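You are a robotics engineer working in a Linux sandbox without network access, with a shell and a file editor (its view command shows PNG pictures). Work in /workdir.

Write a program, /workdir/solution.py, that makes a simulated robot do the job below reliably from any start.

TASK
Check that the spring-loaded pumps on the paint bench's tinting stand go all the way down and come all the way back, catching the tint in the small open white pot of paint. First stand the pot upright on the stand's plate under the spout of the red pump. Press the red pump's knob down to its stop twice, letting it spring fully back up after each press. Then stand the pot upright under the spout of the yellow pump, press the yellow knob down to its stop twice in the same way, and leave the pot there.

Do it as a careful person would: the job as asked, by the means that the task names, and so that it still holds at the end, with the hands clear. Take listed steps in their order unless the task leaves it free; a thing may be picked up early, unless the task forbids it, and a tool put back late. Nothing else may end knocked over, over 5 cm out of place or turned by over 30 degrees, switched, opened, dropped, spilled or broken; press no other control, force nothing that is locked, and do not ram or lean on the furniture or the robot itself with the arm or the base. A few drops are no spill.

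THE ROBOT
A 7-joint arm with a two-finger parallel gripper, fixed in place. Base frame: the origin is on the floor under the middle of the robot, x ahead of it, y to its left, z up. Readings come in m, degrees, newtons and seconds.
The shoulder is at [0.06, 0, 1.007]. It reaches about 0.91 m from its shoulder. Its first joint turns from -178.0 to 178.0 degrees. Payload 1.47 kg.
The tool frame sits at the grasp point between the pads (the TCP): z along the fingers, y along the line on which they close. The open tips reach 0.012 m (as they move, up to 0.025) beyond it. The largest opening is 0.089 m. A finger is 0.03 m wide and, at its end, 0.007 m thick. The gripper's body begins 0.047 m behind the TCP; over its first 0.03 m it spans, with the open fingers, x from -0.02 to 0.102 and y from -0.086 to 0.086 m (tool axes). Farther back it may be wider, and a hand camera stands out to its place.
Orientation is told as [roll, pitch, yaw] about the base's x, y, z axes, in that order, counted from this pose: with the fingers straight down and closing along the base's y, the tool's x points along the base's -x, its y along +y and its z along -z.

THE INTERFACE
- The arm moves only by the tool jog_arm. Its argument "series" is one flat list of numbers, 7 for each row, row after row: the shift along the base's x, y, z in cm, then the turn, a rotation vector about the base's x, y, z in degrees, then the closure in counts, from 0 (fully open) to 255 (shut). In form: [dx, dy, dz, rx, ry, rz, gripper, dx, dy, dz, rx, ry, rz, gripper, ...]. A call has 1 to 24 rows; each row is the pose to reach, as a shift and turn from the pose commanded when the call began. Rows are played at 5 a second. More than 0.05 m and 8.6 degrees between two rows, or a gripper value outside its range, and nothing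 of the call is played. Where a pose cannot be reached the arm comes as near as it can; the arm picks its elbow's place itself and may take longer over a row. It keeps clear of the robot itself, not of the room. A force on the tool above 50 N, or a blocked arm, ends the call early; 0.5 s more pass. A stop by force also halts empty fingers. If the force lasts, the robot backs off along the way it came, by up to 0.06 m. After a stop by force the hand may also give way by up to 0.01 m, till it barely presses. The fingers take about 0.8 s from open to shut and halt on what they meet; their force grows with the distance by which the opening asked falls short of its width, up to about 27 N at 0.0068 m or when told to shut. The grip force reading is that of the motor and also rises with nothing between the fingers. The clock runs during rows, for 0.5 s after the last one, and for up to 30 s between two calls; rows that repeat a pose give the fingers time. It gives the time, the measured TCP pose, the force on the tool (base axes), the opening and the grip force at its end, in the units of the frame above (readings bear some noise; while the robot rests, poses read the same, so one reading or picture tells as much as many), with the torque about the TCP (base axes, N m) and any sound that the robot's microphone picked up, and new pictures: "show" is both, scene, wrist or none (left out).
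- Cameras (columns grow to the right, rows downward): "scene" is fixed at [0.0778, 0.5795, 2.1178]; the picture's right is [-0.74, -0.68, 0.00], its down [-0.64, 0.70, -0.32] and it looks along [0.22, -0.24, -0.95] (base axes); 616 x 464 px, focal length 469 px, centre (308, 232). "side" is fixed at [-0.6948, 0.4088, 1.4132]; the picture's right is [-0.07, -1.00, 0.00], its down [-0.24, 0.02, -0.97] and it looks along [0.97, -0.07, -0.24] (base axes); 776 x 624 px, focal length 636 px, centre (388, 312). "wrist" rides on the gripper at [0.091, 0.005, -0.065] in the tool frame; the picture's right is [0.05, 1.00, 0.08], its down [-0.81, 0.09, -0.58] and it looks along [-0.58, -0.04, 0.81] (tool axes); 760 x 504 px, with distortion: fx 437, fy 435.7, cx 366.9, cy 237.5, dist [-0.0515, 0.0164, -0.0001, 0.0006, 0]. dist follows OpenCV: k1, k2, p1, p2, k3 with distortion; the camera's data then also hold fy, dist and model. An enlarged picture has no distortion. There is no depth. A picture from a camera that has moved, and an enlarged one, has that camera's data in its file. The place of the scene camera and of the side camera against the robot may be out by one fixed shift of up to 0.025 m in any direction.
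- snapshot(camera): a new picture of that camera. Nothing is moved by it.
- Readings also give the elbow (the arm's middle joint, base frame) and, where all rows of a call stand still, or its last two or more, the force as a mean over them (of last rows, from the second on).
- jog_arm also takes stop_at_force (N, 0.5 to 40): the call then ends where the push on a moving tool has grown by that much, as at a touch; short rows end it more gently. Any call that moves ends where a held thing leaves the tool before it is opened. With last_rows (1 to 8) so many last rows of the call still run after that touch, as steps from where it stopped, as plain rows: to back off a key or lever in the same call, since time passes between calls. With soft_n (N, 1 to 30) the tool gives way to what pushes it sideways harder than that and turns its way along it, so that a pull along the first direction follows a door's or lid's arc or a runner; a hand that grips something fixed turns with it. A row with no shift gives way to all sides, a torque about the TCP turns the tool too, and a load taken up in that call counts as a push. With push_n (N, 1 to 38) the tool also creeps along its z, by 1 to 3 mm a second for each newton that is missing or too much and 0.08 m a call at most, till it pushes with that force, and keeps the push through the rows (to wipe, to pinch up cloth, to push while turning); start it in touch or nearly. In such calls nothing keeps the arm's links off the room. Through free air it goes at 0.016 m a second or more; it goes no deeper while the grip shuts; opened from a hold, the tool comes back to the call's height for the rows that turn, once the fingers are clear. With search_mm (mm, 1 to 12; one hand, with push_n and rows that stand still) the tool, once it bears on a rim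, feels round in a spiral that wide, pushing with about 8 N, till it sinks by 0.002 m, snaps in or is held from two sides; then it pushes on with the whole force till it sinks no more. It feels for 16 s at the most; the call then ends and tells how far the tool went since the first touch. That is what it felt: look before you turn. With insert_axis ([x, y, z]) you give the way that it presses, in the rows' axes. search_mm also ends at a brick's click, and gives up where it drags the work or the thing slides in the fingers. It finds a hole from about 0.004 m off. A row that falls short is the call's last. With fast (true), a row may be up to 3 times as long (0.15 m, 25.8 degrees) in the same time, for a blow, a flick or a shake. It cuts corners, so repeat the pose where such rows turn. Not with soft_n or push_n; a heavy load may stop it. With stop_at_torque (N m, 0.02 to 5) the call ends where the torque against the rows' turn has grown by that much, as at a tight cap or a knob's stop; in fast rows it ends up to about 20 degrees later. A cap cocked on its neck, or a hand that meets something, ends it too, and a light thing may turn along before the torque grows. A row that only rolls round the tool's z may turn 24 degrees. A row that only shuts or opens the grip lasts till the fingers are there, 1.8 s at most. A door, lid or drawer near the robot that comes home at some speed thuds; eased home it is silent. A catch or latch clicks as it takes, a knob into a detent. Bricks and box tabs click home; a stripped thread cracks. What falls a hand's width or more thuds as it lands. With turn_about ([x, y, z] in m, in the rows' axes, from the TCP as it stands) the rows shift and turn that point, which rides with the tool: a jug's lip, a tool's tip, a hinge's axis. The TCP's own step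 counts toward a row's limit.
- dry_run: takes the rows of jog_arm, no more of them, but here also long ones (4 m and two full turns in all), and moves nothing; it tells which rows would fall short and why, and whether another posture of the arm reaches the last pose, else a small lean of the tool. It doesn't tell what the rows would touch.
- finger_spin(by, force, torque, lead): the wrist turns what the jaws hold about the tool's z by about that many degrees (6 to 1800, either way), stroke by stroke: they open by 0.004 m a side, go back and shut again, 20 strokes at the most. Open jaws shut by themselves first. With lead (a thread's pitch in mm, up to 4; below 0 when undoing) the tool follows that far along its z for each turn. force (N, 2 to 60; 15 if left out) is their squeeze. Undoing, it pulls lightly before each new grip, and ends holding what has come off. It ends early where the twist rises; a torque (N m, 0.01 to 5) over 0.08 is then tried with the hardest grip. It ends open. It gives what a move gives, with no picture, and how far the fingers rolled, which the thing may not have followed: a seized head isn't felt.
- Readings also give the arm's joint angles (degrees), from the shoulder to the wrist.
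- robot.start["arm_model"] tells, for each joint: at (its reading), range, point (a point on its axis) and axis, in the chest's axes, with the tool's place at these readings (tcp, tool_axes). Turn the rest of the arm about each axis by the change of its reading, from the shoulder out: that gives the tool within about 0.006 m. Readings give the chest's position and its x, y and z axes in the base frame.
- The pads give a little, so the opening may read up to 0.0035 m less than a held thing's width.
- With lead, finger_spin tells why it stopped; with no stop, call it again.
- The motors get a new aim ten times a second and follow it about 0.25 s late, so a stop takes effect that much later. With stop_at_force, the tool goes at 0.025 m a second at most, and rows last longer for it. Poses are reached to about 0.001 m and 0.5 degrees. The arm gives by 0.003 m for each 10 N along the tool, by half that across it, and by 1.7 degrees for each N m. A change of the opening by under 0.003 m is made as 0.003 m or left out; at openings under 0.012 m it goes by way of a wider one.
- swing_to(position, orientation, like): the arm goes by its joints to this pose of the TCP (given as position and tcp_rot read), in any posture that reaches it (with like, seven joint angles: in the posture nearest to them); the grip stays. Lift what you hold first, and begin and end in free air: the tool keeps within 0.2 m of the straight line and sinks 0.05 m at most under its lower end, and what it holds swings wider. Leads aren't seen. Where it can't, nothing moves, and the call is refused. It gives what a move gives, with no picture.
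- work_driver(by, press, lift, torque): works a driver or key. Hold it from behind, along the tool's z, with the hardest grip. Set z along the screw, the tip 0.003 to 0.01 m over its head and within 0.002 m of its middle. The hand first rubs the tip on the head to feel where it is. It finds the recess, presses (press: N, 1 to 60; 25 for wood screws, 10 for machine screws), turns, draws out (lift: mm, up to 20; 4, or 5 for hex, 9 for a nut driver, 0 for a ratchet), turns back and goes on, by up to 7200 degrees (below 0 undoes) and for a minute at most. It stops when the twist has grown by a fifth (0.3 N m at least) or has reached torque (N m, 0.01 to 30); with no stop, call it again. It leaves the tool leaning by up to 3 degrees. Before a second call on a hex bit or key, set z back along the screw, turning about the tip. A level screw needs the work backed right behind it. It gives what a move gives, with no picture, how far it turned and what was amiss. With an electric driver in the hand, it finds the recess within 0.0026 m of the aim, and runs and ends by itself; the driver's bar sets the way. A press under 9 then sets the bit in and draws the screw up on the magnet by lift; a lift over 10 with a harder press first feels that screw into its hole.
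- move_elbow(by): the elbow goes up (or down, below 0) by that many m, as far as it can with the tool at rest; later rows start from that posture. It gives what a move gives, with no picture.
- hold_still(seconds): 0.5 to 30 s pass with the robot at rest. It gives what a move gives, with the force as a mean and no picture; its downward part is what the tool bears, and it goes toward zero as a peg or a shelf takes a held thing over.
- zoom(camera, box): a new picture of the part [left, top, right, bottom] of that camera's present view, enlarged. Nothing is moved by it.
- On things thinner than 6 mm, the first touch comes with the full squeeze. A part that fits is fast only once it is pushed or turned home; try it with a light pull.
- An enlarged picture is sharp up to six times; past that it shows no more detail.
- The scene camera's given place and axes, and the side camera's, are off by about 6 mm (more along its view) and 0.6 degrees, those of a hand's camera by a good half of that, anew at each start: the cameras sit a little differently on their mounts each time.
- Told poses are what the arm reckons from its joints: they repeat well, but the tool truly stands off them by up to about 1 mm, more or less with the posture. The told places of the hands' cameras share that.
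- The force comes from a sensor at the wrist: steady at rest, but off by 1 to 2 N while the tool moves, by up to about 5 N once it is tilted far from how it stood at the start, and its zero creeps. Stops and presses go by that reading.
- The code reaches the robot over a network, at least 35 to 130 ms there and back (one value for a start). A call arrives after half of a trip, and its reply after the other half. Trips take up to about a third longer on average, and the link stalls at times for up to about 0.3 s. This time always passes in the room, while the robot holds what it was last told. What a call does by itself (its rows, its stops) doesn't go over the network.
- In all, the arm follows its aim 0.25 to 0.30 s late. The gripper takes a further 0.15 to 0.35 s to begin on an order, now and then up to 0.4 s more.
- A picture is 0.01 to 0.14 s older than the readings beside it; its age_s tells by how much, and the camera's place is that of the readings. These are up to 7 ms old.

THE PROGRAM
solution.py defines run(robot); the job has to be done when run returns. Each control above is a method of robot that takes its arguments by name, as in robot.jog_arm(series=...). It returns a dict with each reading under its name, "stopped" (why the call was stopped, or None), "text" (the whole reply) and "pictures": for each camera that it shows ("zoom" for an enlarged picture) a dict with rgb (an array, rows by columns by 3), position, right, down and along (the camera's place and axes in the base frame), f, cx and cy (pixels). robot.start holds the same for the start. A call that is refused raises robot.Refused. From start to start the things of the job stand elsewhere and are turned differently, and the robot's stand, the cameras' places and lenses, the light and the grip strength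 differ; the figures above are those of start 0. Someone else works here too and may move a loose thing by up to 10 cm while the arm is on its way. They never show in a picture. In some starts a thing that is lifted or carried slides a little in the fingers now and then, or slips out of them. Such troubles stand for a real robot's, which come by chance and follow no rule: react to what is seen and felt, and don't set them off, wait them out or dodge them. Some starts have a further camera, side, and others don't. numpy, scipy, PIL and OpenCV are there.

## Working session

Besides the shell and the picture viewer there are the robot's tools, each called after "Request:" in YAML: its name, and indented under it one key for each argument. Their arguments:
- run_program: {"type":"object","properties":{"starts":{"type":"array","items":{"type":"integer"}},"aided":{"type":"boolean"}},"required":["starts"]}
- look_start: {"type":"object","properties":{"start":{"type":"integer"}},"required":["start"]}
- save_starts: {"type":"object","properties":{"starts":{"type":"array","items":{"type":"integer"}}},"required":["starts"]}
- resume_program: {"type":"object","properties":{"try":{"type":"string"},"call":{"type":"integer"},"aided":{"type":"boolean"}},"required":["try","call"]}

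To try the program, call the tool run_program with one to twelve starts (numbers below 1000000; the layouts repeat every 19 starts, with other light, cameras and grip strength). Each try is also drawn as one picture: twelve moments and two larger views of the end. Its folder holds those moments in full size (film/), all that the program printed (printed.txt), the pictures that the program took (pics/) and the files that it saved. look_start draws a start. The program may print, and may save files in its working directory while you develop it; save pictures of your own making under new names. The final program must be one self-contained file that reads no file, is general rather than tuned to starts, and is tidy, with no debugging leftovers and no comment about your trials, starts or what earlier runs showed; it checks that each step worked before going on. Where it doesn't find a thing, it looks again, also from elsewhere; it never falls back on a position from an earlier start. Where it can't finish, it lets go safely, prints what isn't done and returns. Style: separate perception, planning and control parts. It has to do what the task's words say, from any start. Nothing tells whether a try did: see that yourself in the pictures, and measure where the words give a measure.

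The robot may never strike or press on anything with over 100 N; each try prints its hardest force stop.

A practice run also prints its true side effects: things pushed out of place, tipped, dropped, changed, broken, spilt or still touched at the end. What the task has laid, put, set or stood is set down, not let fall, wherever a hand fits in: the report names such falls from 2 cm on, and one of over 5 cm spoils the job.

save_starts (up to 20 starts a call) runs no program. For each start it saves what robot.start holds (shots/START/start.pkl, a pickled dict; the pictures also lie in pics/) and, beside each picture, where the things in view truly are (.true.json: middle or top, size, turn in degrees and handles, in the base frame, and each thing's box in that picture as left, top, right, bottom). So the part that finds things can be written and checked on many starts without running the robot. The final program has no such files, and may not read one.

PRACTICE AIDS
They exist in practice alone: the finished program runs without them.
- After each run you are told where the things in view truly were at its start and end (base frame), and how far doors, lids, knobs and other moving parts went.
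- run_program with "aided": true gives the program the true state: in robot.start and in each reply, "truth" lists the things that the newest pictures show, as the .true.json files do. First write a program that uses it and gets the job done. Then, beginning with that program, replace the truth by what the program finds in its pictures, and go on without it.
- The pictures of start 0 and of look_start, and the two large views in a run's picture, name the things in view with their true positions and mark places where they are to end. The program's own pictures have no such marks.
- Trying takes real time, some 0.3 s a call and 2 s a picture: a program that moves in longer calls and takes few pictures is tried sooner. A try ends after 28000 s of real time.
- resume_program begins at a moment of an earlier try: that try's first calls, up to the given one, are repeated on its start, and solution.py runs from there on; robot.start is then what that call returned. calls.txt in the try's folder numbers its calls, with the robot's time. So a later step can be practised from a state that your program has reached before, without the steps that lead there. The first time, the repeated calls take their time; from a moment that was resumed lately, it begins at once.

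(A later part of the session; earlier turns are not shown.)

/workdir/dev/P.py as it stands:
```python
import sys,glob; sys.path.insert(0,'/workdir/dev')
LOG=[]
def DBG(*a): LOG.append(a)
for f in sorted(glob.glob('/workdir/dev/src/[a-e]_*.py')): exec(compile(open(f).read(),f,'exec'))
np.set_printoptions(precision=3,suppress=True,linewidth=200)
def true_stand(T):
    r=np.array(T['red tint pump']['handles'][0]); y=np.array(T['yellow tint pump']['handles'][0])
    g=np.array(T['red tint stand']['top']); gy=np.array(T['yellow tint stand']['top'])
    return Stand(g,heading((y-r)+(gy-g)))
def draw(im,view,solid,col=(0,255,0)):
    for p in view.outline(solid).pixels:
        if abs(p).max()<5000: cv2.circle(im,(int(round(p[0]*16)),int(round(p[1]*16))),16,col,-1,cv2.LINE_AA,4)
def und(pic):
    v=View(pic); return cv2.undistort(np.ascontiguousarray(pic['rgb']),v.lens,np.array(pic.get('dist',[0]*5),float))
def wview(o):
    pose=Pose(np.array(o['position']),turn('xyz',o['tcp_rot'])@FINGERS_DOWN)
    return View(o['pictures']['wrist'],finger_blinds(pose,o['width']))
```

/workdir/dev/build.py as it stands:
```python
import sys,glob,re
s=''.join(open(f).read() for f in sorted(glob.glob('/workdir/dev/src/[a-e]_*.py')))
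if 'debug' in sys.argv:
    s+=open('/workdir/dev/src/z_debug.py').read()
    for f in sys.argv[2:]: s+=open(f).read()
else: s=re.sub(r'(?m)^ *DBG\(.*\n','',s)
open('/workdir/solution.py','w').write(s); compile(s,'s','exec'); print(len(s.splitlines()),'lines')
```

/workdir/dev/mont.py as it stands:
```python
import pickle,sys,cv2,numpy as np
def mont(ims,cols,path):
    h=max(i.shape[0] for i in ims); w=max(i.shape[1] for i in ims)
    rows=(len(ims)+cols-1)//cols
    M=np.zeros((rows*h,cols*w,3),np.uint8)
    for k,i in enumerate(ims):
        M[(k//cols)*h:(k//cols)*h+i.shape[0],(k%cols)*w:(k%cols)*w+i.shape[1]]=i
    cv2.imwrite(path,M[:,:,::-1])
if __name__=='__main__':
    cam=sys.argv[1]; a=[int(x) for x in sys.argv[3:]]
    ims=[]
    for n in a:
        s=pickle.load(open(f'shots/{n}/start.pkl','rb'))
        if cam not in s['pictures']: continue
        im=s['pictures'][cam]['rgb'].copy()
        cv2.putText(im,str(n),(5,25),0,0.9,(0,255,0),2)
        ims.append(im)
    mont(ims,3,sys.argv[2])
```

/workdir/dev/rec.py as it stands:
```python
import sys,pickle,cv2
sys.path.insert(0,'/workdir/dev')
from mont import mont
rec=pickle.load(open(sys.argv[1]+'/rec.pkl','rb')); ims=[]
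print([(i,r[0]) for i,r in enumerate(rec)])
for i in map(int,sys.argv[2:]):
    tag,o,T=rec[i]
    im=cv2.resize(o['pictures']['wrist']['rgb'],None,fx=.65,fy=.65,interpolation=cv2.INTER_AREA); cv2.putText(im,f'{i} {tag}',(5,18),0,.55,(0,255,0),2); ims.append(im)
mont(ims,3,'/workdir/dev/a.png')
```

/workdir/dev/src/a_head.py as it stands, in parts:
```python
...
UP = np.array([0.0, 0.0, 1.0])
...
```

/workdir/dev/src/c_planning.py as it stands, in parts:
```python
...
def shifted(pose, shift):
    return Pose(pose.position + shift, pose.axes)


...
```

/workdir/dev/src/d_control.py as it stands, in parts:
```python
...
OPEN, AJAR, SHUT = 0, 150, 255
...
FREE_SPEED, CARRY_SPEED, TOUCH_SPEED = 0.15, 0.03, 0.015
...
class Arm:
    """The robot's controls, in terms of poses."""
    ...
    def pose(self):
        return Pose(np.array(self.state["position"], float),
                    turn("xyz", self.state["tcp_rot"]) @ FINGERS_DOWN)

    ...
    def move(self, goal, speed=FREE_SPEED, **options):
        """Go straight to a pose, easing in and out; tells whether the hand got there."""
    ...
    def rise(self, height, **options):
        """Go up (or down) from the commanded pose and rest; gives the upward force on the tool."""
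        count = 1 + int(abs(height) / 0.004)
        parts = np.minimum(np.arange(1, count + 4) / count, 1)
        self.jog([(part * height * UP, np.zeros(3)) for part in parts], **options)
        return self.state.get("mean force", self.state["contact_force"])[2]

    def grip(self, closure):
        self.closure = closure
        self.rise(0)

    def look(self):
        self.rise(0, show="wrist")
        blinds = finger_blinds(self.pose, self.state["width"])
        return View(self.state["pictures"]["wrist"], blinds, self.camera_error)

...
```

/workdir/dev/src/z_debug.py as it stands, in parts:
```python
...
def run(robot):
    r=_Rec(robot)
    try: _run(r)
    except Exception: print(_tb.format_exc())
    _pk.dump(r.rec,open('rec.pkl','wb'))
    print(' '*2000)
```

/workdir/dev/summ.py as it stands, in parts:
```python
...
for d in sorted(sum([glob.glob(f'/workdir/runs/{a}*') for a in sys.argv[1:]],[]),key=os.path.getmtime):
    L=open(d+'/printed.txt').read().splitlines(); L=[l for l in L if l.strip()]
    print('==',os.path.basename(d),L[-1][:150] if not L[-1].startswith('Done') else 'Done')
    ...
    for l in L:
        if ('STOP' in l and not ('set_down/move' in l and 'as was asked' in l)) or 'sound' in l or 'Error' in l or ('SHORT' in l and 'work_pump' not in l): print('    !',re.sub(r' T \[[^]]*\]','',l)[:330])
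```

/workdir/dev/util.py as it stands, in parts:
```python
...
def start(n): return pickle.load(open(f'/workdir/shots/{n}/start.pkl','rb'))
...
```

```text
truly, at the start (base frame, m): tinting pot middle [0.453, -0.121, 0.93], turned 134.0 degrees; red tint stand top [0.474, -0.337, 0.9], turned -136.0 degrees; red tint pump middle [0.552, -0.418, 1.19], slid to -0.0 (shut 0.0, open 0.013); yellow tint stand top [0.351, -0.454, 0.9], turned -136.0 degrees; yellow tint pump middle [0.429, -0.536, 1.19], slid to -0.0 (shut 0.0, open 0.013)
truly, at the end (base frame, m): tinting pot middle [0.445, -0.163, 0.926], turned 87.0 degrees; red tint stand top [0.474, -0.337, 0.9], turned -136.0 degrees; red tint pump middle [0.552, -0.418, 1.19], slid to -0.0 (shut 0.0, open 0.013); yellow tint stand top [0.351, -0.454, 0.9], turned -136.0 degrees; yellow tint pump middle [0.429, -0.536, 1.19], slid to -0.0 (shut 0.0, open 0.013); black tint pump middle [0.305, -0.653, 1.19], slid to -0.0 (shut 0.0, open 0.013); masonry paint can middle [0.05, -0.75, 0.952], turned 7.0 degrees
truly, parts that move: red tint pump slides from 0 (shut) to 13 (open) mm: -0 at the start, -0 to -0 on the way, -0 at the end; yellow tint pump slides from 0 (shut) to 13 (open) mm: -0 at the start, -0 to -0 on the way, -0 at the end; black tint pump slides from 0 (shut) to 13 (open) mm: -0 at the start, -0 to -0 on the way, -0 at the end; counting scale article dial turns from 0 (shut) to 120 (open) degrees: 0 at the start, 0 to 0 on the way, 0 at the end
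45  0.9745] 8.792 0.996 0.001 0.30098915 0.202
89 search_pot/go_to/move 164.9 [0.3555, -0.3177, 1.168] F [0.3, 0.0, 0.1] T [0.02, 0.03, -0.03] w 0.0368 q [-39, -16, 0, 105, -15, 79, -117] pot [0.445, -0.163, 0.926] 85 [-0.0, -0.0, -0.0, 0.0] 
90 search_pot/go_to/move 168.8 [0.1278, -0.465, 1.1976] F [0.1, 0.5, 0.1] T [-0.05, 0.01, 0.0] w 0.0368 q [-53, -4, -20, 86, -14, 90, -120] pot [0.445, -0.163, 0.926] 85 [-0.0, -0.0, -0.0, 0.0] 
91 search_pot/look/rise 170.2 [0.128, -0.4649, 1.1976] F [0.0, 0.38, 0.12] T [-0.03, -0.01, 0.0] w 0.0368 q [-53, -4, -20, 86, -14, 90, -120] pot [0.445, -0.163, 0.926] 85 [-0.0, -0.0, -0.0, 0.0] 
   # pot [-0.0562 -0.4391  0.9764] 0.003 1.002 0.001 0.42027992 0.257
   # pot [-0.0561 -0.439   0.9763] 0.23 1.002 0.001 0.42031997 0.262
   # pot [-0.0806 -0.5787  0.9772] 0.023 1.006 0.001 0.41685095 0.236
   # pot [-0.0867 -0.5831  0.9782] 3.676 1.007 0.002 0.41784918 0.314
Not done: no standing pot was found. Presses still to make: {'red': 2, 'yellow': 2}.
---------------------------------------------------------------------------------------------------------------------------------------------------------------------------------------------------------------------------------------------------------------------------------------------------------------------------------------------------------------------------------------------------------------------------------------------------------------------------------------------------------------------------------------------------------------------------------------------------------------------------------------------------------------------------------------------------------------------------------------------------------------------------------------------------------------------------------------------------------------------------------------------------------------------------------------------------------------------------------------------------------------------------------------------------------------------------------------------------------------------------------------------------------------------------------------------------------------------------------------------------------------------------------------------------------------------------------------------------------------------------------------------------------------------------------------------------------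---------------------------------------------------------------------------------------------------

start 11: the program ran to its end; ended at 317 s after 372 calls; force stops 0; side effects: tinter yellow was pressed out of turn; picture: runs/011_start11/film.png
truly, at the start (base frame, m): tinting pot middle [0.497, -0.208, 0.917], turned 179.0 degrees; red tint stand top [0.358, -0.352, 0.887], turned -139.0 degrees; red tint pump middle [0.432, -0.436, 1.177], slid to -0.0 (shut 0.0, open 0.013); yellow tint stand top [0.23, -0.464, 0.887], turned -139.0 degrees; yellow tint pump middle [0.304, -0.548, 1.177], slid to -0.0 (shut 0.0, open 0.013)
truly, at the end (base frame, m): tinting pot middle [0.229, -0.464, 0.932], turned 132.0 degrees; red tint stand top [0.358, -0.352, 0.887], turned -139.0 degrees; red tint pump middle [0.432, -0.436, 1.177], slid to -0.0 (shut 0.0, open 0.013); yellow tint stand top [0.23, -0.464, 0.887], turned -139.0 degrees; yellow tint pump middle [0.304, -0.548, 1.177], slid to -0.0 (shut 0.0, open 0.013); black tint pump middle [0.176, -0.66, 1.177], slid to -0.0 (shut 0.0, open 0.013); paint stirrer middle [0.612, -0.302, 0.971], turned -143.0 degrees
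truly, parts that move: red tint pump slides from 0 (shut) to 13 (open) mm: -0 at the start, -0 to 13 on the way, -0 at the end; yellow tint pump slides from 0 (shut) to 13 (open) mm: -0 at the start, -0 to 13 on the way, -0 at the end; black tint pump slides from 0 (shut) to 13 (open) mm: -0 at the start, -0 to -0 on the way, -0 at the end
houlder); short by 0.232 m and 27.0 degrees; another posture of the arm reaches the last pose)
369 dry search_pot/go_to/can_follow SHORT would fall short: row 1, 2 (row 1: joint 4 at its end (1 is at the shoulder); short by 0.087 m and 8.0 degrees; another posture of the arm reaches the last pose)
370 dry search_pot/go_to/can_follow SHORT would fall short: row 1, 2 (row 1: joint 4 at its end (1 is at the shoulder); short by 0.293 m and 35.0 degrees; another posture of the arm reaches the last pose)
371 dry search_pot/go_to/can_follow SHORT would fall short: row 1, 2 (row 1: joint 4 at its end (1 is at the shoulder); short by 0.312 m and 35.0 degrees; another posture of the arm reaches the last pose)
372 dry search_pot/go_to/can_follow SHORT would fall short: row 1, 2 (row 1: joint 4 at its end (1 is at the shoulder); short by 0.348 m and 36.0 degrees; another posture of the arm reaches the last pose)
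Not done: no standing pot was found. Presses still to make: {'red': 0, 'yellow': 1}.
------------------------------------------------------------------------------------------------------------------------------------------------------------------------------------------------------------------------------------------------------------------------------------------------------------------------------------------------------------------------------------------------------------------------------------------------------------------------------------------------------------------------------------------------------------------------------------------------------------------------------------------------------------------------------------------------------------------------------------------------------------------------------------------------------------------------------------------------------------------------------------------------------------------------------------------------------------------------------------------------------------------------------------------------------------------------------------------------------------------------------------------------------------------------------------------------------------------------------------------------------------------------------------------------------------------------------------------------------------------------------------------------------------------------------------------------------------------------------------------------------------------------------------------------------------

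start 14: the program ran to its end; ended at 303 s after 185 calls; force stops 0; side effects: none; picture: runs/011_start14/film.png
truly, at the start (base frame, m): tinting pot middle [0.373, -0.193, 0.931], turned 158.0 degrees; red tint stand top [0.451, -0.317, 0.901], turned -136.0 degrees; red tint pump middle [0.529, -0.398, 1.191], slid to -0.0 (shut 0.0, open 0.013); yellow tint stand top [0.329, -0.435, 0.901], turned -136.0 degrees; yellow tint pump middle [0.407, -0.516, 1.191], slid to -0.0 (shut 0.0, open 0.013)
truly, at the end (base frame, m): tinting pot middle [0.328, -0.434, 0.946], turned 133.0 degrees; red tint stand top [0.451, -0.317, 0.901], turned -136.0 degrees; red tint pump middle [0.529, -0.398, 1.191], slid to -0.0 (shut 0.0, open 0.013); yellow tint stand top [0.329, -0.435, 0.901], turned -136.0 degrees; yellow tint pump middle [0.407, -0.516, 1.191], slid to -0.0 (shut 0.0, open 0.013); black tint pump middle [0.285, -0.634, 1.191], slid to -0.0 (shut 0.0, open 0.013)
truly, parts that move: red tint pump slides from 0 (shut) to 13 (open) mm: -0 at the start, -0 to 13 on the way, -0 at the end; yellow tint pump slides from 0 (shut) to 13 (open) mm: -0 at the start, -0 to 13 on the way, -0 at the end; black tint pump slides from 0 (shut) to 13 (open) mm: -0 at the start, -0 to -0 on the way, -0 at the end
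e
181 do/work_pump/move 295.8 [0.441, -0.5493, 1.2671] F [-0.2, 0.2, -0.6] T [-0.05, -0.05, 0.01] w 0.0 q [-27, 40, -76, 40, 55, 88, -15] pot [0.328, -0.434, 0.946] 0 [-0.0, -0.0, -0.0] 
182 do/work_pump/unbrace 297.1 [0.4409, -0.5492, 1.2672] F [0.0, 0.3, -0.6] T [-0.07, -0.02, 0.0] w 0.0 q [-32, 31, -48, 42, 31, 81, -9] pot [0.328, -0.434, 0.946] 0 [-0.0, -0.0, -0.0] 
184 inspect/go_to/move 301.8 [0.3131, -0.2994, 1.2887] F [0.0, 0.4, -0.8] T [-0.1, -0.06, -0.02] w 0.0 q [-1, -47, -23, 114, -33, 69, -68] pot [0.328, -0.434, 0.946] 0 [-0.0, -0.0, -0.0] 
185 inspect/look/rise 303.2 [0.3131, -0.2997, 1.2888] F [0.02, 0.39, -0.86] T [-0.1, -0.06, -0.02] w 0.0 q [-1, -46, -23, 114, -33, 69, -68] pot [0.328, -0.434, 0.946] 0 [-0.0, -0.0, -0.0] 
   # pot [ 0.3297 -0.4353  0.9908] 0.079 0.998 -0.001 0.66040826 1.0
   # pot [ 0.3299 -0.4334  0.9916] 1.623 1.001 0.0 0.65532696 1.0
   # knob [ 0.4512 -0.313   0.9027  0.001 ] 0.956
Done: both pumps went down to their stops and came back twice.
---------------------------------------------------------------------------------------------------------------------------------------------------------------------------------------------------------------------------------------------------------------------------------------------------------------------------------------------------------------------------------------------------------------------------------------------------------------------------------------------------------------------------------------------------------------------------------------------------------------------------------------------------------------------------------------------------------------------------------------------------------------------------------------------------------------------------------------------------------------------------------------------------------------------------------------------------------------------------------------------------------------------------------------------------------------------------------------------------------------------------------------------------------------------------------------------------------------------------------------------------------------------------------------------------------------------------------------------------------------------------------------------------------------------------------------------------------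---------------------------------------------------------------------------------------------------

start 15: the program ran to its end; ended at 312 s after 166 calls; force stops 0; side effects: none; picture: runs/011_start15/film.png
truly, at the start (base frame, m): tinting pot middle [0.417, 0.302, 0.929], turned 171.0 degrees; red tint stand top [0.522, -0.032, 0.899], turned -96.0 degrees; red tint pump middle [0.634, -0.044, 1.189], slid to -0.0 (shut 0.0, open 0.013); yellow tint stand top [0.504, -0.201, 0.899], turned -96.0 degrees; yellow tint pump middle [0.616, -0.213, 1.189], slid to -0.0 (shut 0.0, open 0.013); black tint pump middle [0.597, -0.382, 1.189], slid to -0.0 (shut 0.0, open 0.013)
truly, at the end (base frame, m): tinting pot middle [0.503, -0.202, 0.944], turned 93.0 degrees; red tint stand top [0.522, -0.032, 0.899], turned -96.0 degrees; red tint pump middle [0.634, -0.044, 1.189], slid to -0.0 (shut 0.0, open 0.013); yellow tint stand top [0.504, -0.201, 0.899], turned -96.0 degrees; yellow tint pump middle [0.616, -0.213, 1.189], slid to -0.0 (shut 0.0, open 0.013); black tint pump middle [0.597, -0.382, 1.189], slid to -0.0 (shut 0.0, open 0.013)
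truly, parts that move: red tint pump slides from 0 (shut) to 13 (open) mm: -0 at the start, -0 to 13 on the way, -0 at the end; yellow tint pump slides from 0 (shut) to 13 (open) mm: -0 at the start, -0 to 13 on the way, -0 at the end; black tint pump slides from 0 (shut) to 13 (open) mm: -0 at the start, -0 to -0 on the way, -0 at the end
 25.78] True
162 do/work_pump/move 304.6 [0.6647, -0.218, 1.2644] F [0.1, 0.0, -0.2] T [-0.02, 0.02, 0.0] w 0.0 q [10, 34, -68, 43, 43, 89, -13] pot [0.503, -0.202, 0.944] 0 [-0.0, -0.0, -0.0] 
163 do/work_pump/unbrace 306.1 [0.6651, -0.213, 1.2695] F [-0.5, 2.5, 2.1] T [-0.19, 0.03, -0.11] w 0.0 q [-4, 25, -27, 44, 15, 83, -5] pot [0.503, -0.202, 0.944] 0 [-0.0, -0.0, -0.0] 
165 inspect/go_to/move 310.9 [0.3876, -0.1212, 1.2805] F [0.2, 0.1, 0.0] T [-0.02, 0.04, -0.02] w 0.0 q [16, -52, -19, 120, -20, 67, -84] pot [0.503, -0.202, 0.944] 0 [-0.0, -0.0, -0.0] 
166 inspect/look/rise 312.3 [0.3877, -0.1214, 1.2807] F [0.25, 0.09, 0.01] T [-0.01, 0.07, -0.02] w 0.0 q [16, -52, -19, 120, -20, 68, -84] pot [0.503, -0.202, 0.944] 0 [-0.0, -0.0, -0.0] 
   # pot [ 0.5056 -0.2026  0.9882] 0.107 0.998 -0.0 0.6740827 1.0
   # pot [ 0.5042 -0.2014  0.9888] 1.637 1.001 0.0 0.6728904 1.0
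   # knob [ 0.519  -0.0301  0.9007  0.0011] 0.949
Done: both pumps went down to their stops and came back twice.
------------------------------------------------------------------------------------------------------------------------------------------------------------------------------------------------------------------------------------------------------------------------------------------------------------------------------------------------------------------------------------------------------------------------------------------------------------------------------------------------------------------------------------------------------------------------------------------------------------------------------------------------------------------------------------------------------------------------------------------------------------------------------------------------------------------------------------------------------------------------------------------------------------------------------------------------------------------------------------------------------------------------------------------------------------------------------------------------------------------------------------------------------------------------------------------------------------------------------------------------------------------------------------------------------------------------------------------------------------------------------------------------------------------------------------------------------------------------------------------------------------------------------------------------------------

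start 16: the program ran to its end; ended at 324 s after 186 calls; force stops 0; side effects: none; picture: runs/011_start16/film.png
truly, at the start (base frame, m): tinting pot middle [0.614, -0.025, 0.92], turned -179.0 degrees; red tint stand top [0.498, -0.29, 0.89], turned -131.0 degrees; red tint pump middle [0.583, -0.364, 1.18], slid to -0.0 (shut 0.0, open 0.013); yellow tint stand top [0.386, -0.417, 0.89], turned -131.0 degrees; yellow tint pump middle [0.47, -0.492, 1.18], slid to -0.0 (shut 0.0, open 0.013)
truly, at the end (base frame, m): tinting pot middle [0.383, -0.416, 0.935], turned 128.0 degrees; red tint stand top [0.498, -0.29, 0.89], turned -131.0 degrees; red tint pump middle [0.583, -0.364, 1.18], slid to -0.0 (shut 0.0, open 0.013); yellow tint stand top [0.386, -0.417, 0.89], turned -131.0 degrees; yellow tint pump middle [0.47, -0.492, 1.18], slid to -0.0 (shut 0.0, open 0.013); black tint pump middle [0.358, -0.619, 1.18], slid to -0.0 (shut 0.0, open 0.013)
truly, parts that move: red tint pump slides from 0 (shut) to 13 (open) mm: -0 at the start, -0 to 13 on the way, -0 at the end; yellow tint pump slides from 0 (shut) to 13 (open) mm: -0 at the start, -0 to 13 on the way, -0 at the end; black tint pump slides from 0 (shut) to 13 (open) mm: -0 at the start, -0 to -0 on the way, -0 at the end
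82 do/work_pump/move 315.2 [0.5047, -0.5235, 1.2565] F [-0.3, 0.5, 0.6] T [-0.04, -0.01, -0.01] w 0.0 q [-29, 43, -72, 31, 57, 89, -12] pot [0.383, -0.416, 0.935] 0 [-0.0, -0.0, -0.0] 
183 do/work_pump/unbrace 317.3 [0.5046, -0.5234, 1.2566] F [-0.3, 0.5, 0.6] T [-0.03, -0.02, -0.01] w 0.0 q [-29, 43, -72, 31, 57, 89, -12] pot [0.383, -0.416, 0.935] 0 [-0.0, -0.0, -0.0] 
185 inspect/go_to/move 322.1 [0.3323, -0.2966, 1.2916] F [-0.4, 0.4, 0.6] T [-0.01, -0.01, -0.01] w 0.0 q [75, 45, -154, 111, 44, 76, -126] pot [0.383, -0.416, 0.935] 0 [-0.0, -0.0, -0.0] 
186 inspect/look/rise 323.5 [0.3324, -0.2968, 1.2916] F [-0.42, 0.48, 0.66] T [-0.02, -0.01, -0.01] w 0.0 q [75, 45, -154, 111, 44, 76, -126] pot [0.383, -0.416, 0.935] 0 [-0.0, -0.0, -0.0] 
   # pot [ 0.3816 -0.417   0.9805] 0.094 0.999 -0.0 0.6035396 1.0
   # pot [ 0.3813 -0.4153  0.9815] 1.463 1.003 0.0 0.59784335 1.0
   # knob [ 0.4946 -0.2865  0.8921  0.0009] 0.951
Done: both pumps went down to their stops and came back twice.
---------------------------------------------------------------------------------------------------------------------------------------------------------------------------------------------------------------------------------------------------------------------------------------------------------------------------------------------------------------------------------------------------------------------------------------------------------------------------------------------------------------------------------------------------------------------------------------------------------------------------------------------------------------------------------------------------------------------------------------------------------------------------------------------------------------------------------------------------------------------------------------------------------------------------------------------------------------------------------------------------------------------------------------------------------------------------------------------------------------------------------------------------------------------------------------------------------------------------------------------------------------------------------------------------------------------------------------------------------------------------------------------------------------------------------------------------------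---------------------------------------------------------------------------------------------------

start 17: the program ran to its end; ended at 338 s after 206 calls; force stops 0; side effects: none; picture: runs/011_start17/film.png
truly, at the start (base frame, m): tinting pot middle [0.541, -0.039, 0.918], turned -64.0 degrees; red tint stand top [0.474, -0.299, 0.888], turned -132.0 degrees; red tint pump middle [0.558, -0.373, 1.178], slid to -0.0 (shut 0.0, open 0.013); yellow tint stand top [0.361, -0.426, 0.888], turned -132.0 degrees; yellow tint pump middle [0.445, -0.5, 1.178], slid to -0.0 (shut 0.0, open 0.013)
truly, at the end (base frame, m): tinting pot middle [0.359, -0.424, 0.933], turned -114.0 degrees; red tint stand top [0.474, -0.299, 0.888], turned -132.0 degrees; red tint pump middle [0.558, -0.373, 1.178], slid to -0.0 (shut 0.0, open 0.013); yellow tint stand top [0.361, -0.426, 0.888], turned -132.0 degrees; yellow tint pump middle [0.445, -0.5, 1.178], slid to -0.0 (shut 0.0, open 0.013); black tint pump middle [0.333, -0.628, 1.178], slid to -0.0 (shut 0.0, open 0.013)
truly, parts that move: red tint pump slides from 0 (shut) to 13 (open) mm: -0 at the start, -0 to 13 on the way, -0 at the end; yellow tint pump slides from 0 (shut) to 13 (open) mm: -0 at the start, -0 to 13 on the way, -0 at the end; black tint pump slides from 0 (shut) to 13 (open) mm: -0 at the start, -0 to -0 on the way, -0 at the end
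9.25 32.38] True
202 do/work_pump/move 330.6 [0.4803, -0.5303, 1.2532] F [-0.1, -0.3, 0.0] T [0.07, 0.01, 0.04] w 0.0 q [-22, 39, -72, 43, 50, 84, -15] pot [0.359, -0.424, 0.933] 0 [-0.0, -0.0, -0.0] 
203 do/work_pump/unbrace 331.9 [0.4809, -0.53, 1.2542] F [-0.1, 0.0, 0.2] T [0.06, 0.03, 0.02] w 0.0 q [-29, 31, -45, 44, 29, 79, -9] pot [0.359, -0.424, 0.933] 0 [-0.0, -0.0, -0.0] 
205 inspect/go_to/move 336.5 [0.306, -0.2864, 1.2654] F [-0.4, -0.1, 0.5] T [0.09, 0.01, 0.06] w 0.0 q [0, -52, -24, 120, -33, 68, -71] pot [0.359, -0.424, 0.933] 0 [-0.0, -0.0, -0.0] 
206 inspect/look/rise 337.9 [0.306, -0.2866, 1.2656] F [-0.3, 0.0, 0.17] T [0.05, 0.01, 0.03] w 0.0 q [0, -52, -24, 120, -33, 68, -71] pot [0.359, -0.424, 0.933] 0 [-0.0, -0.0, -0.0] 
   # pot [ 0.3576 -0.4239  0.9782] 0.082 0.999 0.0 0.68328404 1.0
   # pot [ 0.3574 -0.4222  0.979 ] 1.527 1.002 0.001 0.6768492 1.0
   # knob [ 0.47   -0.2945  0.8887  0.0006] 0.957
Done: both pumps went down to their stops and came back twice.
---------------------------------------------------------------------------------------------------------------------------------------------------------------------------------------------------------------------------------------------------------------------------------------------------------------------------------------------------------------------------------------------------------------------------------------------------------------------------------------------------------------------------------------------------------------------------------------------------------------------------------------------------------------------------------------------------------------------------------------------------------------------------------------------------------------------------------------------------------------------------------------------------------------------------------------------------------------------------------------------------------------------------------------------------------------------------------------------------------------------------------------------------------------------------------------------------------------------------------------------------------------------------------------------------------------------------------------------------------------------------------------------------------------------------------------------------------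---------------------------------------------------------------------------------------------------
```

```bash
cd /workdir; sed -i "s/if l.strip()\]/if l.strip(' -')]/; s/ or ('SHORT' in l and 'work_pump' not in l): print/: print/" dev/summ.py; cat > dev/log.sh <<'E'
#!/bin/bash
# log.sh run from to
grep -v "press/rise\|^---\|^ *$" /workdir/runs/$1/printed.txt | awk -v a=$2 -v b=$3 '/^[0-9]/{n=$1} n>=a && n<=b' | sed -E 's/ \[(-?0.0, )+-?0.0\] *//; s/, /,/g; s/stopped in row/row/; s/ the commanded pose.*//' | cut -c1-${4:-220}
E
chmod +x dev/log.sh; python dev/summ.py 011 | cut -c1-260; dev/log.sh 011_start9 19 36 300
```

```text
== 011_start4 Done
   cam [1. 5. 2.] | standerr [-1. -1. -0.] -0.2 | sp 1/0.68 | sp 1/0.60 | stand 0.79 0.79 0.93 0.92 | pot n12 sup 0.85 in 0.41 | knob 0.6 0.7 0.6 1.0 1.1 1.1 sup 0.96
   12.6mm 28N J3=-106 J4=46 T | 12.5mm 30N J3=-92 J4=47 T | 13.2mm 22N J3=-67 J4=47 T | 11.6mm 26N J3=-102 J4=45 T maxq [ 57  71 156 157  82 122 163]
== 011_start9 Not done: no standing pot was found. Presses still to make: {'red': 2, 'yellow': 2}.
   cam [ 2.  0. -0.] | standerr [-1. -1.  0.] 0.0 | sp 1/0.65 | sp 1/0.71 | stand 0.81 0.80 0.90 0.83 | pot n53 sup 0.14 in 0.28
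    maxq [ 98  56  38 161  55 132 155]
    ! 25 stand_pot_under/move_pot/move 58.2 [0.4302, -0.3119, 1.0047] F [-0.1, 0.0, 0.3] w 0.0 q [-39, -17, 1, 142, -27, 23, -129] pot [0.434, -0.197, 0.933] 75 [-0.0, -0.0, -0.0] STOP stopped in row 20: the held thing left the tool; the commanded pose is now 
== 011_start15 Done
   cam [ 1. -2. -6.] | standerr [-1. -0. -0.] -0.1 | sp 1/0.70 | sp 1/0.62 | stand 0.80 0.81 0.87 0.80 | pot n12 sup 0.96 in 0.59 | knob 0.7 0.6 0.6 1.2 1.0 1.1 sup 0.91
   12.6mm 29N J3=-81 J4=49 T | 12.6mm 30N J3=-133 J4=49 T | 12.0mm 27N J3=-74 J4=54 T | 12.0mm 26N J3=-71 J4=54 T maxq [ 87  68 136 150 111 134 143]
== 011_start7 Done
   cam [-2. -0. -0.] | standerr [-0.  1.  1.] -0.5 | sp 2/0.77 | sp 1/0.68 | stand 0.78 0.81 0.80 0.82 | pot n12 sup 0.92 in 0.60 | knob -0.1 0.2 -0.1 0.4 0.5 0.2 sup 0.89
   12.4mm 27N J3=-133 J4=42 T | 12.7mm 28N J3=-117 J4=44 T | 13.1mm 32N J3=-105 J4=48 T | 12.3mm 33N J3=-112 J4=49 T maxq [173  78 142 149  91 129 144]
== 011_start14 Done
   cam [ 4.  4. -2.] | standerr [-1. -1.  1.] 0.0 | sp 1/0.75 | sp 1/0.67 | stand 0.57 0.80 0.94 0.91 | pot n12 sup 1.00 in 0.46 | knob 0.7 0.7 0.7 1.0 1.2 1.0 sup 0.93
   11.8mm 20N J3=-1 J4=43 T | 12.6mm 24N J3=-67 J4=56 T | 12.6mm 25N J3=-85 J4=51 T | 11.7mm 22N J3=-80 J4=52 T maxq [ 99  56 154 166  59 131 156]
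== 011_start17 Done
   cam [ 4. -2. -8.] | standerr [ 0. -4.  0.] 0.8 | sp 2/0.55 | sp 1/0.47 | stand 0.71 0.82 0.93 0.86 | pot n12 sup 0.98 in 0.62 | knob 0.5 0.6 0.5 0.8 0.7 0.6 sup 0.95
   12.6mm 28N J3=-34 J4=47 T | 12.6mm 30N J3=-36 J4=47 T | 13.0mm 33N J3=-60 J4=53 T | 12.9mm 32N J3=-75 J4=53 T maxq [ 66  64  79 145  70 124 142]
== 011_start11 Not done: no standing pot was found. Presses still to make: {'red': 0, 'yellow': 1}.
   cam [-1.  4. -6.] | standerr [-1. -1.  0.] 0.2 | sp 1/0.71 | sp 1/0.71 | stand 0.77 0.81 0.90 0.84 | pot n10 sup 0.91 in 0.55 | knob 0.3 0.5 0.4 1.0 sup 0.94
   12.1mm 31N J3=-101 J4=54 T | 13.1mm 32N J3=-90 J4=55 T | 12.9mm 35N J3=-22 J4=42 T maxq [ 64  75 106 151  81 125 156]
== 011_start2 Done
   cam [1. 4. 2.] | standerr [ 0. -1.  0.] 0.2 | sp 1/0.73 | sp 1/0.77 | stand 0.74 0.77 0.89 0.92 | pot n12 sup 0.91 in 0.58 | knob 0.7 0.9 0.8 1.2 1.2 1.3 sup 0.95
   12.4mm 31N J3=17 J4=43 T | 12.9mm 30N J3=11 J4=44 T | 12.5mm 21N J3=-14 J4=47 T | 12.4mm 21N J3=-14 J4=47 T maxq [ 87  54  34 153  49 129 156]
== 011_start5 Done
   cam [ 4.  3. -7.] | standerr [ 3. -3.  2.] 0.5 | sp 4/0.73 | sp 2/0.60 | stand 0.72 0.76 0.86 0.89 | pot n12 sup 0.90 in 0.55 | knob 0.8 0.8 0.7 1.0 0.8 0.9 sup 0.90
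   12.7mm 20N J3=-57 J4=47 T | 12.5mm 21N J3=-103 J4=44 T | 12.9mm 22N J3=-73 J4=49 T | 11.3mm 23N J3=-65 J4=49 T maxq [ 78  67 165 147  81 123 155]
== 011_start16 Done
   cam [ 1.  3. -3.] | standerr [ 1. -2.  1.] 0.2 | sp 1/0.57 | sp 1/0.41 | stand 0.79 0.80 0.92 0.84 | pot n12 sup 0.92 in 0.56 | knob 0.3 0.4 0.3 0.8 0.8 0.9 sup 0.93
   13.3mm 33N J3=-81 J4=49 T | 13.0mm 33N J3=-94 J4=47 T | 12.5mm 22N J3=-67 J4=47 T | 12.5mm 25N J3=-77 J4=47 T maxq [ 93  69 158 147  73 122 164]
== 011_start8 Done
   cam [ 3. -3. -3.] | standerr [ 1. -3. -1.] 0.3 | sp 2/0.74 | sp 2/0.66 | stand 0.59 0.80 0.89 0.88 | pot n12 sup 0.94 in 0.63 | knob 0.5 0.5 0.6 0.9 0.7 0.9 sup 0.94
   13.2mm 35N J3=-25 J4=43 T | 13.2mm 33N J3=-8 J4=43 T | 12.3mm 27N J3=-80 J4=46 T | 12.5mm 25N J3=-77 J4=46 T maxq [ 68  62 157 150  69 124 148]
== 011_start6 Done
   cam [4. 7. 0.] | standerr [-1. -1.  2.] -0.1 | sp 1/0.75 | sp 1/0.69 | stand 0.78 0.79 0.88 0.89 | pot n12 sup 0.93 in 0.57 | knob 0.6 0.6 0.5 0.9 0.9 1.0 sup 0.93
   12.8mm 30N J3=-88 J4=50 T | 12.4mm 27N J3=-124 J4=48 T | 12.7mm 28N J3=-48 J4=46 T | 12.6mm 29N J3=-25 J4=47 T maxq [ 80  63 127 150  99 130 145]
19 close_in/go_to/move 38.0 [0.4102,-0.139,1.017] F [0.1,-0.5,0.1] T [0.08,0.02,0.03] w 0.0368 q [-22,-43,5,158,-17,33,-137] pot [0.453,-0.121,0.93] 0
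20 close_in/look/rise 39.4 [0.4105,-0.1387,1.0175] F [0.01,-0.42,0.16] T [0.07,0.01,0.02] w 0.0368 q [-22,-43,5,158,-16,33,-137] pot [0.453,-0.121,0.93] 0
   # pot [ 0.4532 -0.1222  0.976 ] 0.073 1.0 0.001 0.74372256 1.0
   # pot [ 0.4526 -0.122   0.9757] 0.932 1.0 0.0 0.7419259 1.0
21 stand_pot_under/move_pot/rise 40.9 [0.4105,-0.1387,1.0175] F [0.0,-0.41,0.17] T [0.07,0.02,0.03] w 0.0368 q [-22,-43,5,158,-16,33,-137] pot [0.453,-0.121,0.93] 0
22 stand_pot_under/move_pot/move 46.1 [0.4189,-0.147,0.9763] F [-0.1,0.0,0.3] T [0.03,0.02,0.0] w 0.0368 q [-25,-37,6,161,-20,23,-133] pot [0.453,-0.121,0.93] 0
23 move_pot/grip/rise 48.5 [0.4199,-0.1476,0.9765] F [-0.01,-0.46,0.52] T [-0.05,0.08,0.02] w 0.0083 q [-25,-37,6,161,-20,23,-133] pot [0.452,-0.124,0.93] 0
24 stand_pot_under/move_pot/move 50.9 [0.4195,-0.147,1.0039] F [0.0,-0.1,-3.0] T [-0.05,0.12,0.01] w 0.0032 q [-22,-39,4,158,-18,29,-136] pot [0.455,-0.122,0.938] 1
25 stand_pot_under/move_pot/move 58.2 [0.4302,-0.3119,1.0047] F [-0.1,0.0,0.3] T [0.03,0.0,0.01] w 0.0 q [-39,-17,1,142,-27,23,-129] pot [0.434,-0.197,0.933] 75STOP row 20: the held thing left the tool;
26 let_go/grip/rise 60.3 [0.4301,-0.3119,1.0046] F [-0.14,-0.08,0.27] T [0.06,0.01,0.02] w 0.0368 q [-39,-17,1,142,-27,23,-129] pot [0.445,-0.163,0.926] 85
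27 move_pot/let_go/move 63.3 [0.4236,-0.3019,1.0465] F [0.1,-0.3,0.1] T [0.05,0.01,0.0] w 0.0368 q [-36,-22,0,139,-23,31,-132] pot [0.445,-0.163,0.926] 85
29 search_pot/go_to/move 66.0 [0.3717,-0.2047,1.1862] F [0.1,-0.2,-0.1] T [0.04,0.02,0.0] w 0.0368 q [-31,-29,4,113,-11,81,-136] pot [0.445,-0.163,0.926] 85
30 search_pot/look/rise 67.4 [0.3714,-0.2047,1.1866] F [0.01,-0.03,-0.14] T [0.01,0.01,0.0] w 0.0368 q [-31,-29,4,113,-11,81,-136] pot [0.445,-0.163,0.926] 85
   # pot [ 0.4641 -0.2694  0.9822] 0.038 0.981 -0.006 0.33543363 0.245
   # pot [ 0.4583 -0.2668  0.9896] 4.388 0.998 -0.0 0.33276355 0.249
   # pot [ 0.4883 -0.1711  0.9767] 0.009 1.003 0.001 0.77405316 0.231
   # pot [ 0.4924 -0.1669  0.9766] 7.239 1.002 0.002 0.76894623 0.322
32 search_pot/go_to/move 70.3 [0.4731,-0.0744,1.1711] F [0.0,-0.2,0.2] T [0.05,-0.01,0.01] w 0.0368 q [-19,-22,12,110,-7,75,-140] pot [0.445,-0.163,0.926] 85
33 search_pot/look/rise 71.7 [0.4728,-0.0747,1.1712] F [-0.13,-0.29,0.25] T [0.07,-0.01,0.01] w 0.0368 q [-19,-22,12,110,-7,75,-140] pot [0.445,-0.163,0.926] 85
   # pot [ 0.4396 -0.1652  0.9782] 0.05 1.005 0.002 0.65023226 0.263
   # pot [ 0.4415 -0.1621  0.9775] 6.596 1.004 0.002 0.6604863 0.407
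   # pot [ 0.5056 -0.1286  0.9733] 0.01 0.995 -0.002 0.62688816 0.233
   # pot [ 0.4961 -0.1089  0.9793] 14.11 1.008 0.006 0.6296852 0.495
   # pot [ 0.4739 -0.1837  0.9791] 0.01 1.008 0.003 0.5776851 0.201
   # pot [ 0.4766 -0.1989  0.9781] 15.23 1.004 0.006 0.543297 0.258
   # pot [ 0.8742 -0.1106  0.9713] 0.018 0.988 -0.003 0.4912239 0.154
   # pot [ 0.8716 -0.1123  0.9803] 11.918 1.007 0.006 0.48828802 0.265
35 search_pot/go_to/move 74.8 [0.5955,0.0645,1.1719] F [0.0,-0.1,0.1] T [0.02,0.0,-0.01] w 0.0368 q [-11,1,23,87,-14,76,-138] pot [0.445,-0.163,0.926] 85
36 search_pot/look/rise 76.2 [0.5953,0.0642,1.172] F [-0.11,-0.15,0.06] T [0.02,-0.01,0.0] w 0.0368 q [-11,1,23,87,-14,76,-138] pot [0.445,-0.163,0.926] 85
   # pot [ 0.8884 -0.0553  0.9741] 0.031 0.997 -0.001 0.49411905 0.208
   # pot [ 0.887  -0.0584  0.9832] 13.78 1.014 0.009 0.49184877 0.511
   # pot [ 0.5351 -0.1203  0.9773] 0.022 1.003 0.002 0.5184833 0.282
   # pot [ 0.5312 -0.1065  0.9786] 16.785 1.007 0.007 0.53193086 0.404
   # pot [ 0.8762 -0.1059  0.972 ] 0.01 0.993 -0.003 0.48169968 0.204
   # pot [ 0.8793 -0.0965  0.9792] 10.315 1.007 0.005 0.48000324 0.269
   # pot [0.7356 0.2031 0.9817] 0.034 1.012 0.005 0.336624 0.186
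   # pot [0.7409 0.203  0.9797] 4.769 1.008 0.004 0.33750242 0.279
```

```bash
cd /workdir && sed -i "s/print(' '\*2000)/print(' '*2000+'.')/" dev/src/z_debug.py; sed -i "s/l.strip(' -')/l.strip(' -.')/" dev/summ.py; dev/log.sh 011_start11 120 150 250 | sed -E 's/ [TF] \[[^]]*\]//g; s/ pot \[.*//' | grep -v "^[0-9]* dry work" | uniq -f3 | head -24; cat > dev/x_slip.py <<'E'

def _run(robot):
    robot.start['pictures']=robot.snapshot(camera='wrist')['pictures']
    arm=Arm(robot); arm.closure=AJAR
    arm.grip(SHUT); arm.look()
    arm.move(shifted(arm.pose,0.028*UP),CARRY_SPEED); arm.look()
    for i in range(3): arm.rise(0.004,show='wrist')
    for i in range(4): arm.move(shifted(arm.pose,np.array([0.0,0.02,0])),CARRY_SPEED,show='wrist')
E
python dev/build.py debug dev/x_slip.py
```

```text
120 work_pump/grip/rise 238.0 [0.1955,-0.3226,1.2698] w 0.0 q [-3,-62,-26,119,-39,78,-73]
122 work_pump/go_to/move 243.5 [0.3366,-0.5854,1.2511] w 0.0 q [-56,39,-36,22,29,97,-5]
123 do/work_pump/brace 244.4 [0.3368,-0.5853,1.2512] w 0.0 q [-55,39,-36,22,29,97,-5]
124 do/work_pump/brace 245.3 [0.3368,-0.5853,1.2511] w 0.0 q [-55,39,-36,22,29,97,-5]
135 do/work_pump/move 256.5 [0.3391,-0.589,1.2326] w 0.0 q [-53,29,-22,41,13,86,-4]
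   # press [1232.5 1229.8 1227.9 1224.9 1223.7 1222.5 1221.7 1220.2 1218.9 1217.7 1216.7 1215.1 1213.7 1212.8 1212.  1211.2 1210.8 1210.8] [ 0.   -0.09 -0.03  0.08  2.14  4.47  7.15 10.04 12.84 15.66 18.14 20.97 24.29 26.5  28.04 29.83 31.97 34.62] T
835 lines
```

Request:
resume_program:
  try: "011_start9"
  call: 22
  aided: true

```text
start 9: the program ran to its end; ended at 67 s after 12 calls; force stops 0; side effects: tint pot is still touched; picture: runs/012_start9/film.png
truly, at the start (base frame, m): tinting pot middle [0.453, -0.121, 0.93], turned 134.0 degrees; red tint stand top [0.474, -0.337, 0.9], turned -136.0 degrees; red tint pump middle [0.552, -0.418, 1.19], slid to -0.0 (shut 0.0, open 0.013); yellow tint stand top [0.351, -0.454, 0.9], turned -136.0 degrees; yellow tint pump middle [0.429, -0.536, 1.19], slid to -0.0 (shut 0.0, open 0.013)
truly, at the end (base frame, m): tinting pot middle [0.456, -0.043, 0.95], turned 133.0 degrees; red tint stand top [0.474, -0.337, 0.9], turned -136.0 degrees; red tint pump middle [0.552, -0.418, 1.19], slid to -0.0 (shut 0.0, open 0.013); yellow tint stand top [0.351, -0.454, 0.9], turned -136.0 degrees; yellow tint pump middle [0.429, -0.536, 1.19], slid to -0.0 (shut 0.0, open 0.013); hex bolt middle [0.801, 0.093, 0.895], turned -148.0 degrees
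truly, parts that move: red tint pump slides from 0 (shut) to 13 (open) mm: -0 at the start, -0 to -0 on the way, -0 at the end; yellow tint pump slides from 0 (shut) to 13 (open) mm: -0 at the start, -0 to -0 on the way, -0 at the end; black tint pump slides from 0 (shut) to 13 (open) mm: -0 at the start, -0 to -0 on the way, -0 at the end
0.1078, 1.0161] F [-0.1, -0.4, -3.0] T [0.01, 0.12, 0.03] w 0.0032 q [-21, -43, 10, 157, -15, 35, -132] pot [0.455, -0.083, 0.95] 1 [-0.0, -0.0] 
11 run/_run/move 64.6 [0.4191, -0.087, 1.0161] F [-0.2, -0.4, -2.8] T [0.0, 0.11, 0.04] w 0.0032 q [-19, -44, 12, 157, -15, 37, -129] pot [0.455, -0.062, 0.95] 1 [-0.0, -0.0] 
12 run/_run/move 66.6 [0.4198, -0.067, 1.0159] F [-0.2, -0.5, -2.8] T [0.02, 0.1, 0.04] w 0.0032 q [-18, -44, 15, 157, -14, 38, -126] pot [0.456, -0.043, 0.95] 1 [-0.0, -0.0] 
                                                                                                                                                                                                                                                                                                                                                                                                                                                                                                                                                                                                                                                                                                                                                                                                                                                                                                                                                                                                                                                                                                                                                                                                                                                                                                                                                                                                                                                                                                                                                                                                                       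                                                                                                                                                                                                                                                                                                                                                                                                                                                         .
```

```bash
cd /workdir && dev/log.sh 012_start9 0 30; python dev/rec.py runs/012_start9 1 2 3 5 7 9
```

```text
0 start 46.1 [0.4192,-0.1469,0.9762] F [-0.1,0.0,0.3] T [0.03,0.02,0.0] w 0.0368 q [-25,-37,6,161,-20,23,-133] pot [0.453,-0.121,0.93] 0
2 _run/grip/rise 48.6 [0.4193,-0.1469,0.9765] F [0.41,0.03,0.64] T [0.0,0.06,-0.01] w 0.0083 q [-25,-37,6,161,-20,23,-133] pot [0.452,-0.123,0.931] 1
3 _run/look/rise 50.0 [0.4193,-0.1469,0.9765] F [0.72,-0.08,1.09] T [0.0,0.05,-0.01] w 0.0083 q [-25,-37,6,161,-20,23,-133] pot [0.452,-0.123,0.931] 1
4 run/_run/move 52.3 [0.4192,-0.1471,1.0044] F [-0.1,-0.3,-3.0] T [-0.02,0.11,0.01] w 0.0032 q [-23,-39,4,157,-18,30,-136] pot [0.455,-0.122,0.938] 1
5 _run/look/rise 53.7 [0.4191,-0.1472,1.0042] F [-0.07,-0.29,-3.06] T [-0.04,0.1,0.0] w 0.0032 q [-23,-39,4,158,-18,29,-136] pot [0.455,-0.123,0.938] 1
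6 run/_run/rise 55.4 [0.4192,-0.1479,1.0075] F [0.02,-0.24,-3.15] T [-0.02,0.12,0.02] w 0.0032 q [-23,-39,4,157,-18,30,-136] pot [0.455,-0.123,0.942] 1
7 run/_run/rise 57.0 [0.4198,-0.1473,1.0117] F [0.06,-0.39,-3.16] T [-0.01,0.13,0.02] w 0.0032 q [-22,-39,4,156,-18,31,-136] pot [0.456,-0.123,0.946] 1
8 run/_run/rise 58.6 [0.4189,-0.1473,1.0159] F [0.08,-0.42,-2.8] T [0.0,0.15,0.01] w 0.0032 q [-22,-40,4,156,-18,32,-136] pot [0.455,-0.123,0.95] 1
9 run/_run/move 60.5 [0.4195,-0.1274,1.0167] F [-0.2,-0.5,-3.0] T [0.0,0.1,0.03] w 0.0032 q [-21,-41,6,156,-17,33,-134] pot [0.455,-0.103,0.951] 1
10 run/_run/move 62.5 [0.4193,-0.1078,1.0161] F [-0.1,-0.4,-3.0] T [0.01,0.12,0.03] w 0.0032 q [-21,-43,10,157,-15,35,-132] pot [0.455,-0.083,0.95] 1
11 run/_run/move 64.6 [0.4191,-0.087,1.0161] F [-0.2,-0.4,-2.8] T [0.0,0.11,0.04] w 0.0032 q [-19,-44,12,157,-15,37,-129] pot [0.455,-0.062,0.95] 1
12 run/_run/move 66.6 [0.4198,-0.067,1.0159] F [-0.2,-0.5,-2.8] T [0.02,0.1,0.04] w 0.0032 q [-18,-44,15,157,-14,38,-126] pot [0.456,-0.043,0.95] 1
                                                                                                                                                                                                                            
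[(0, '_run_code/run/_run'), (1, '_run/look/rise'), (2, '_run/look/rise'), (3, 'run/_run/rise'), (4, 'run/_run/rise'), (5, 'run/_run/rise'), (6, 'run/_run/move'), (7, 'run/_run/move'), (8, 'run/_run/move'), (9, 'run/_run/move')]
```

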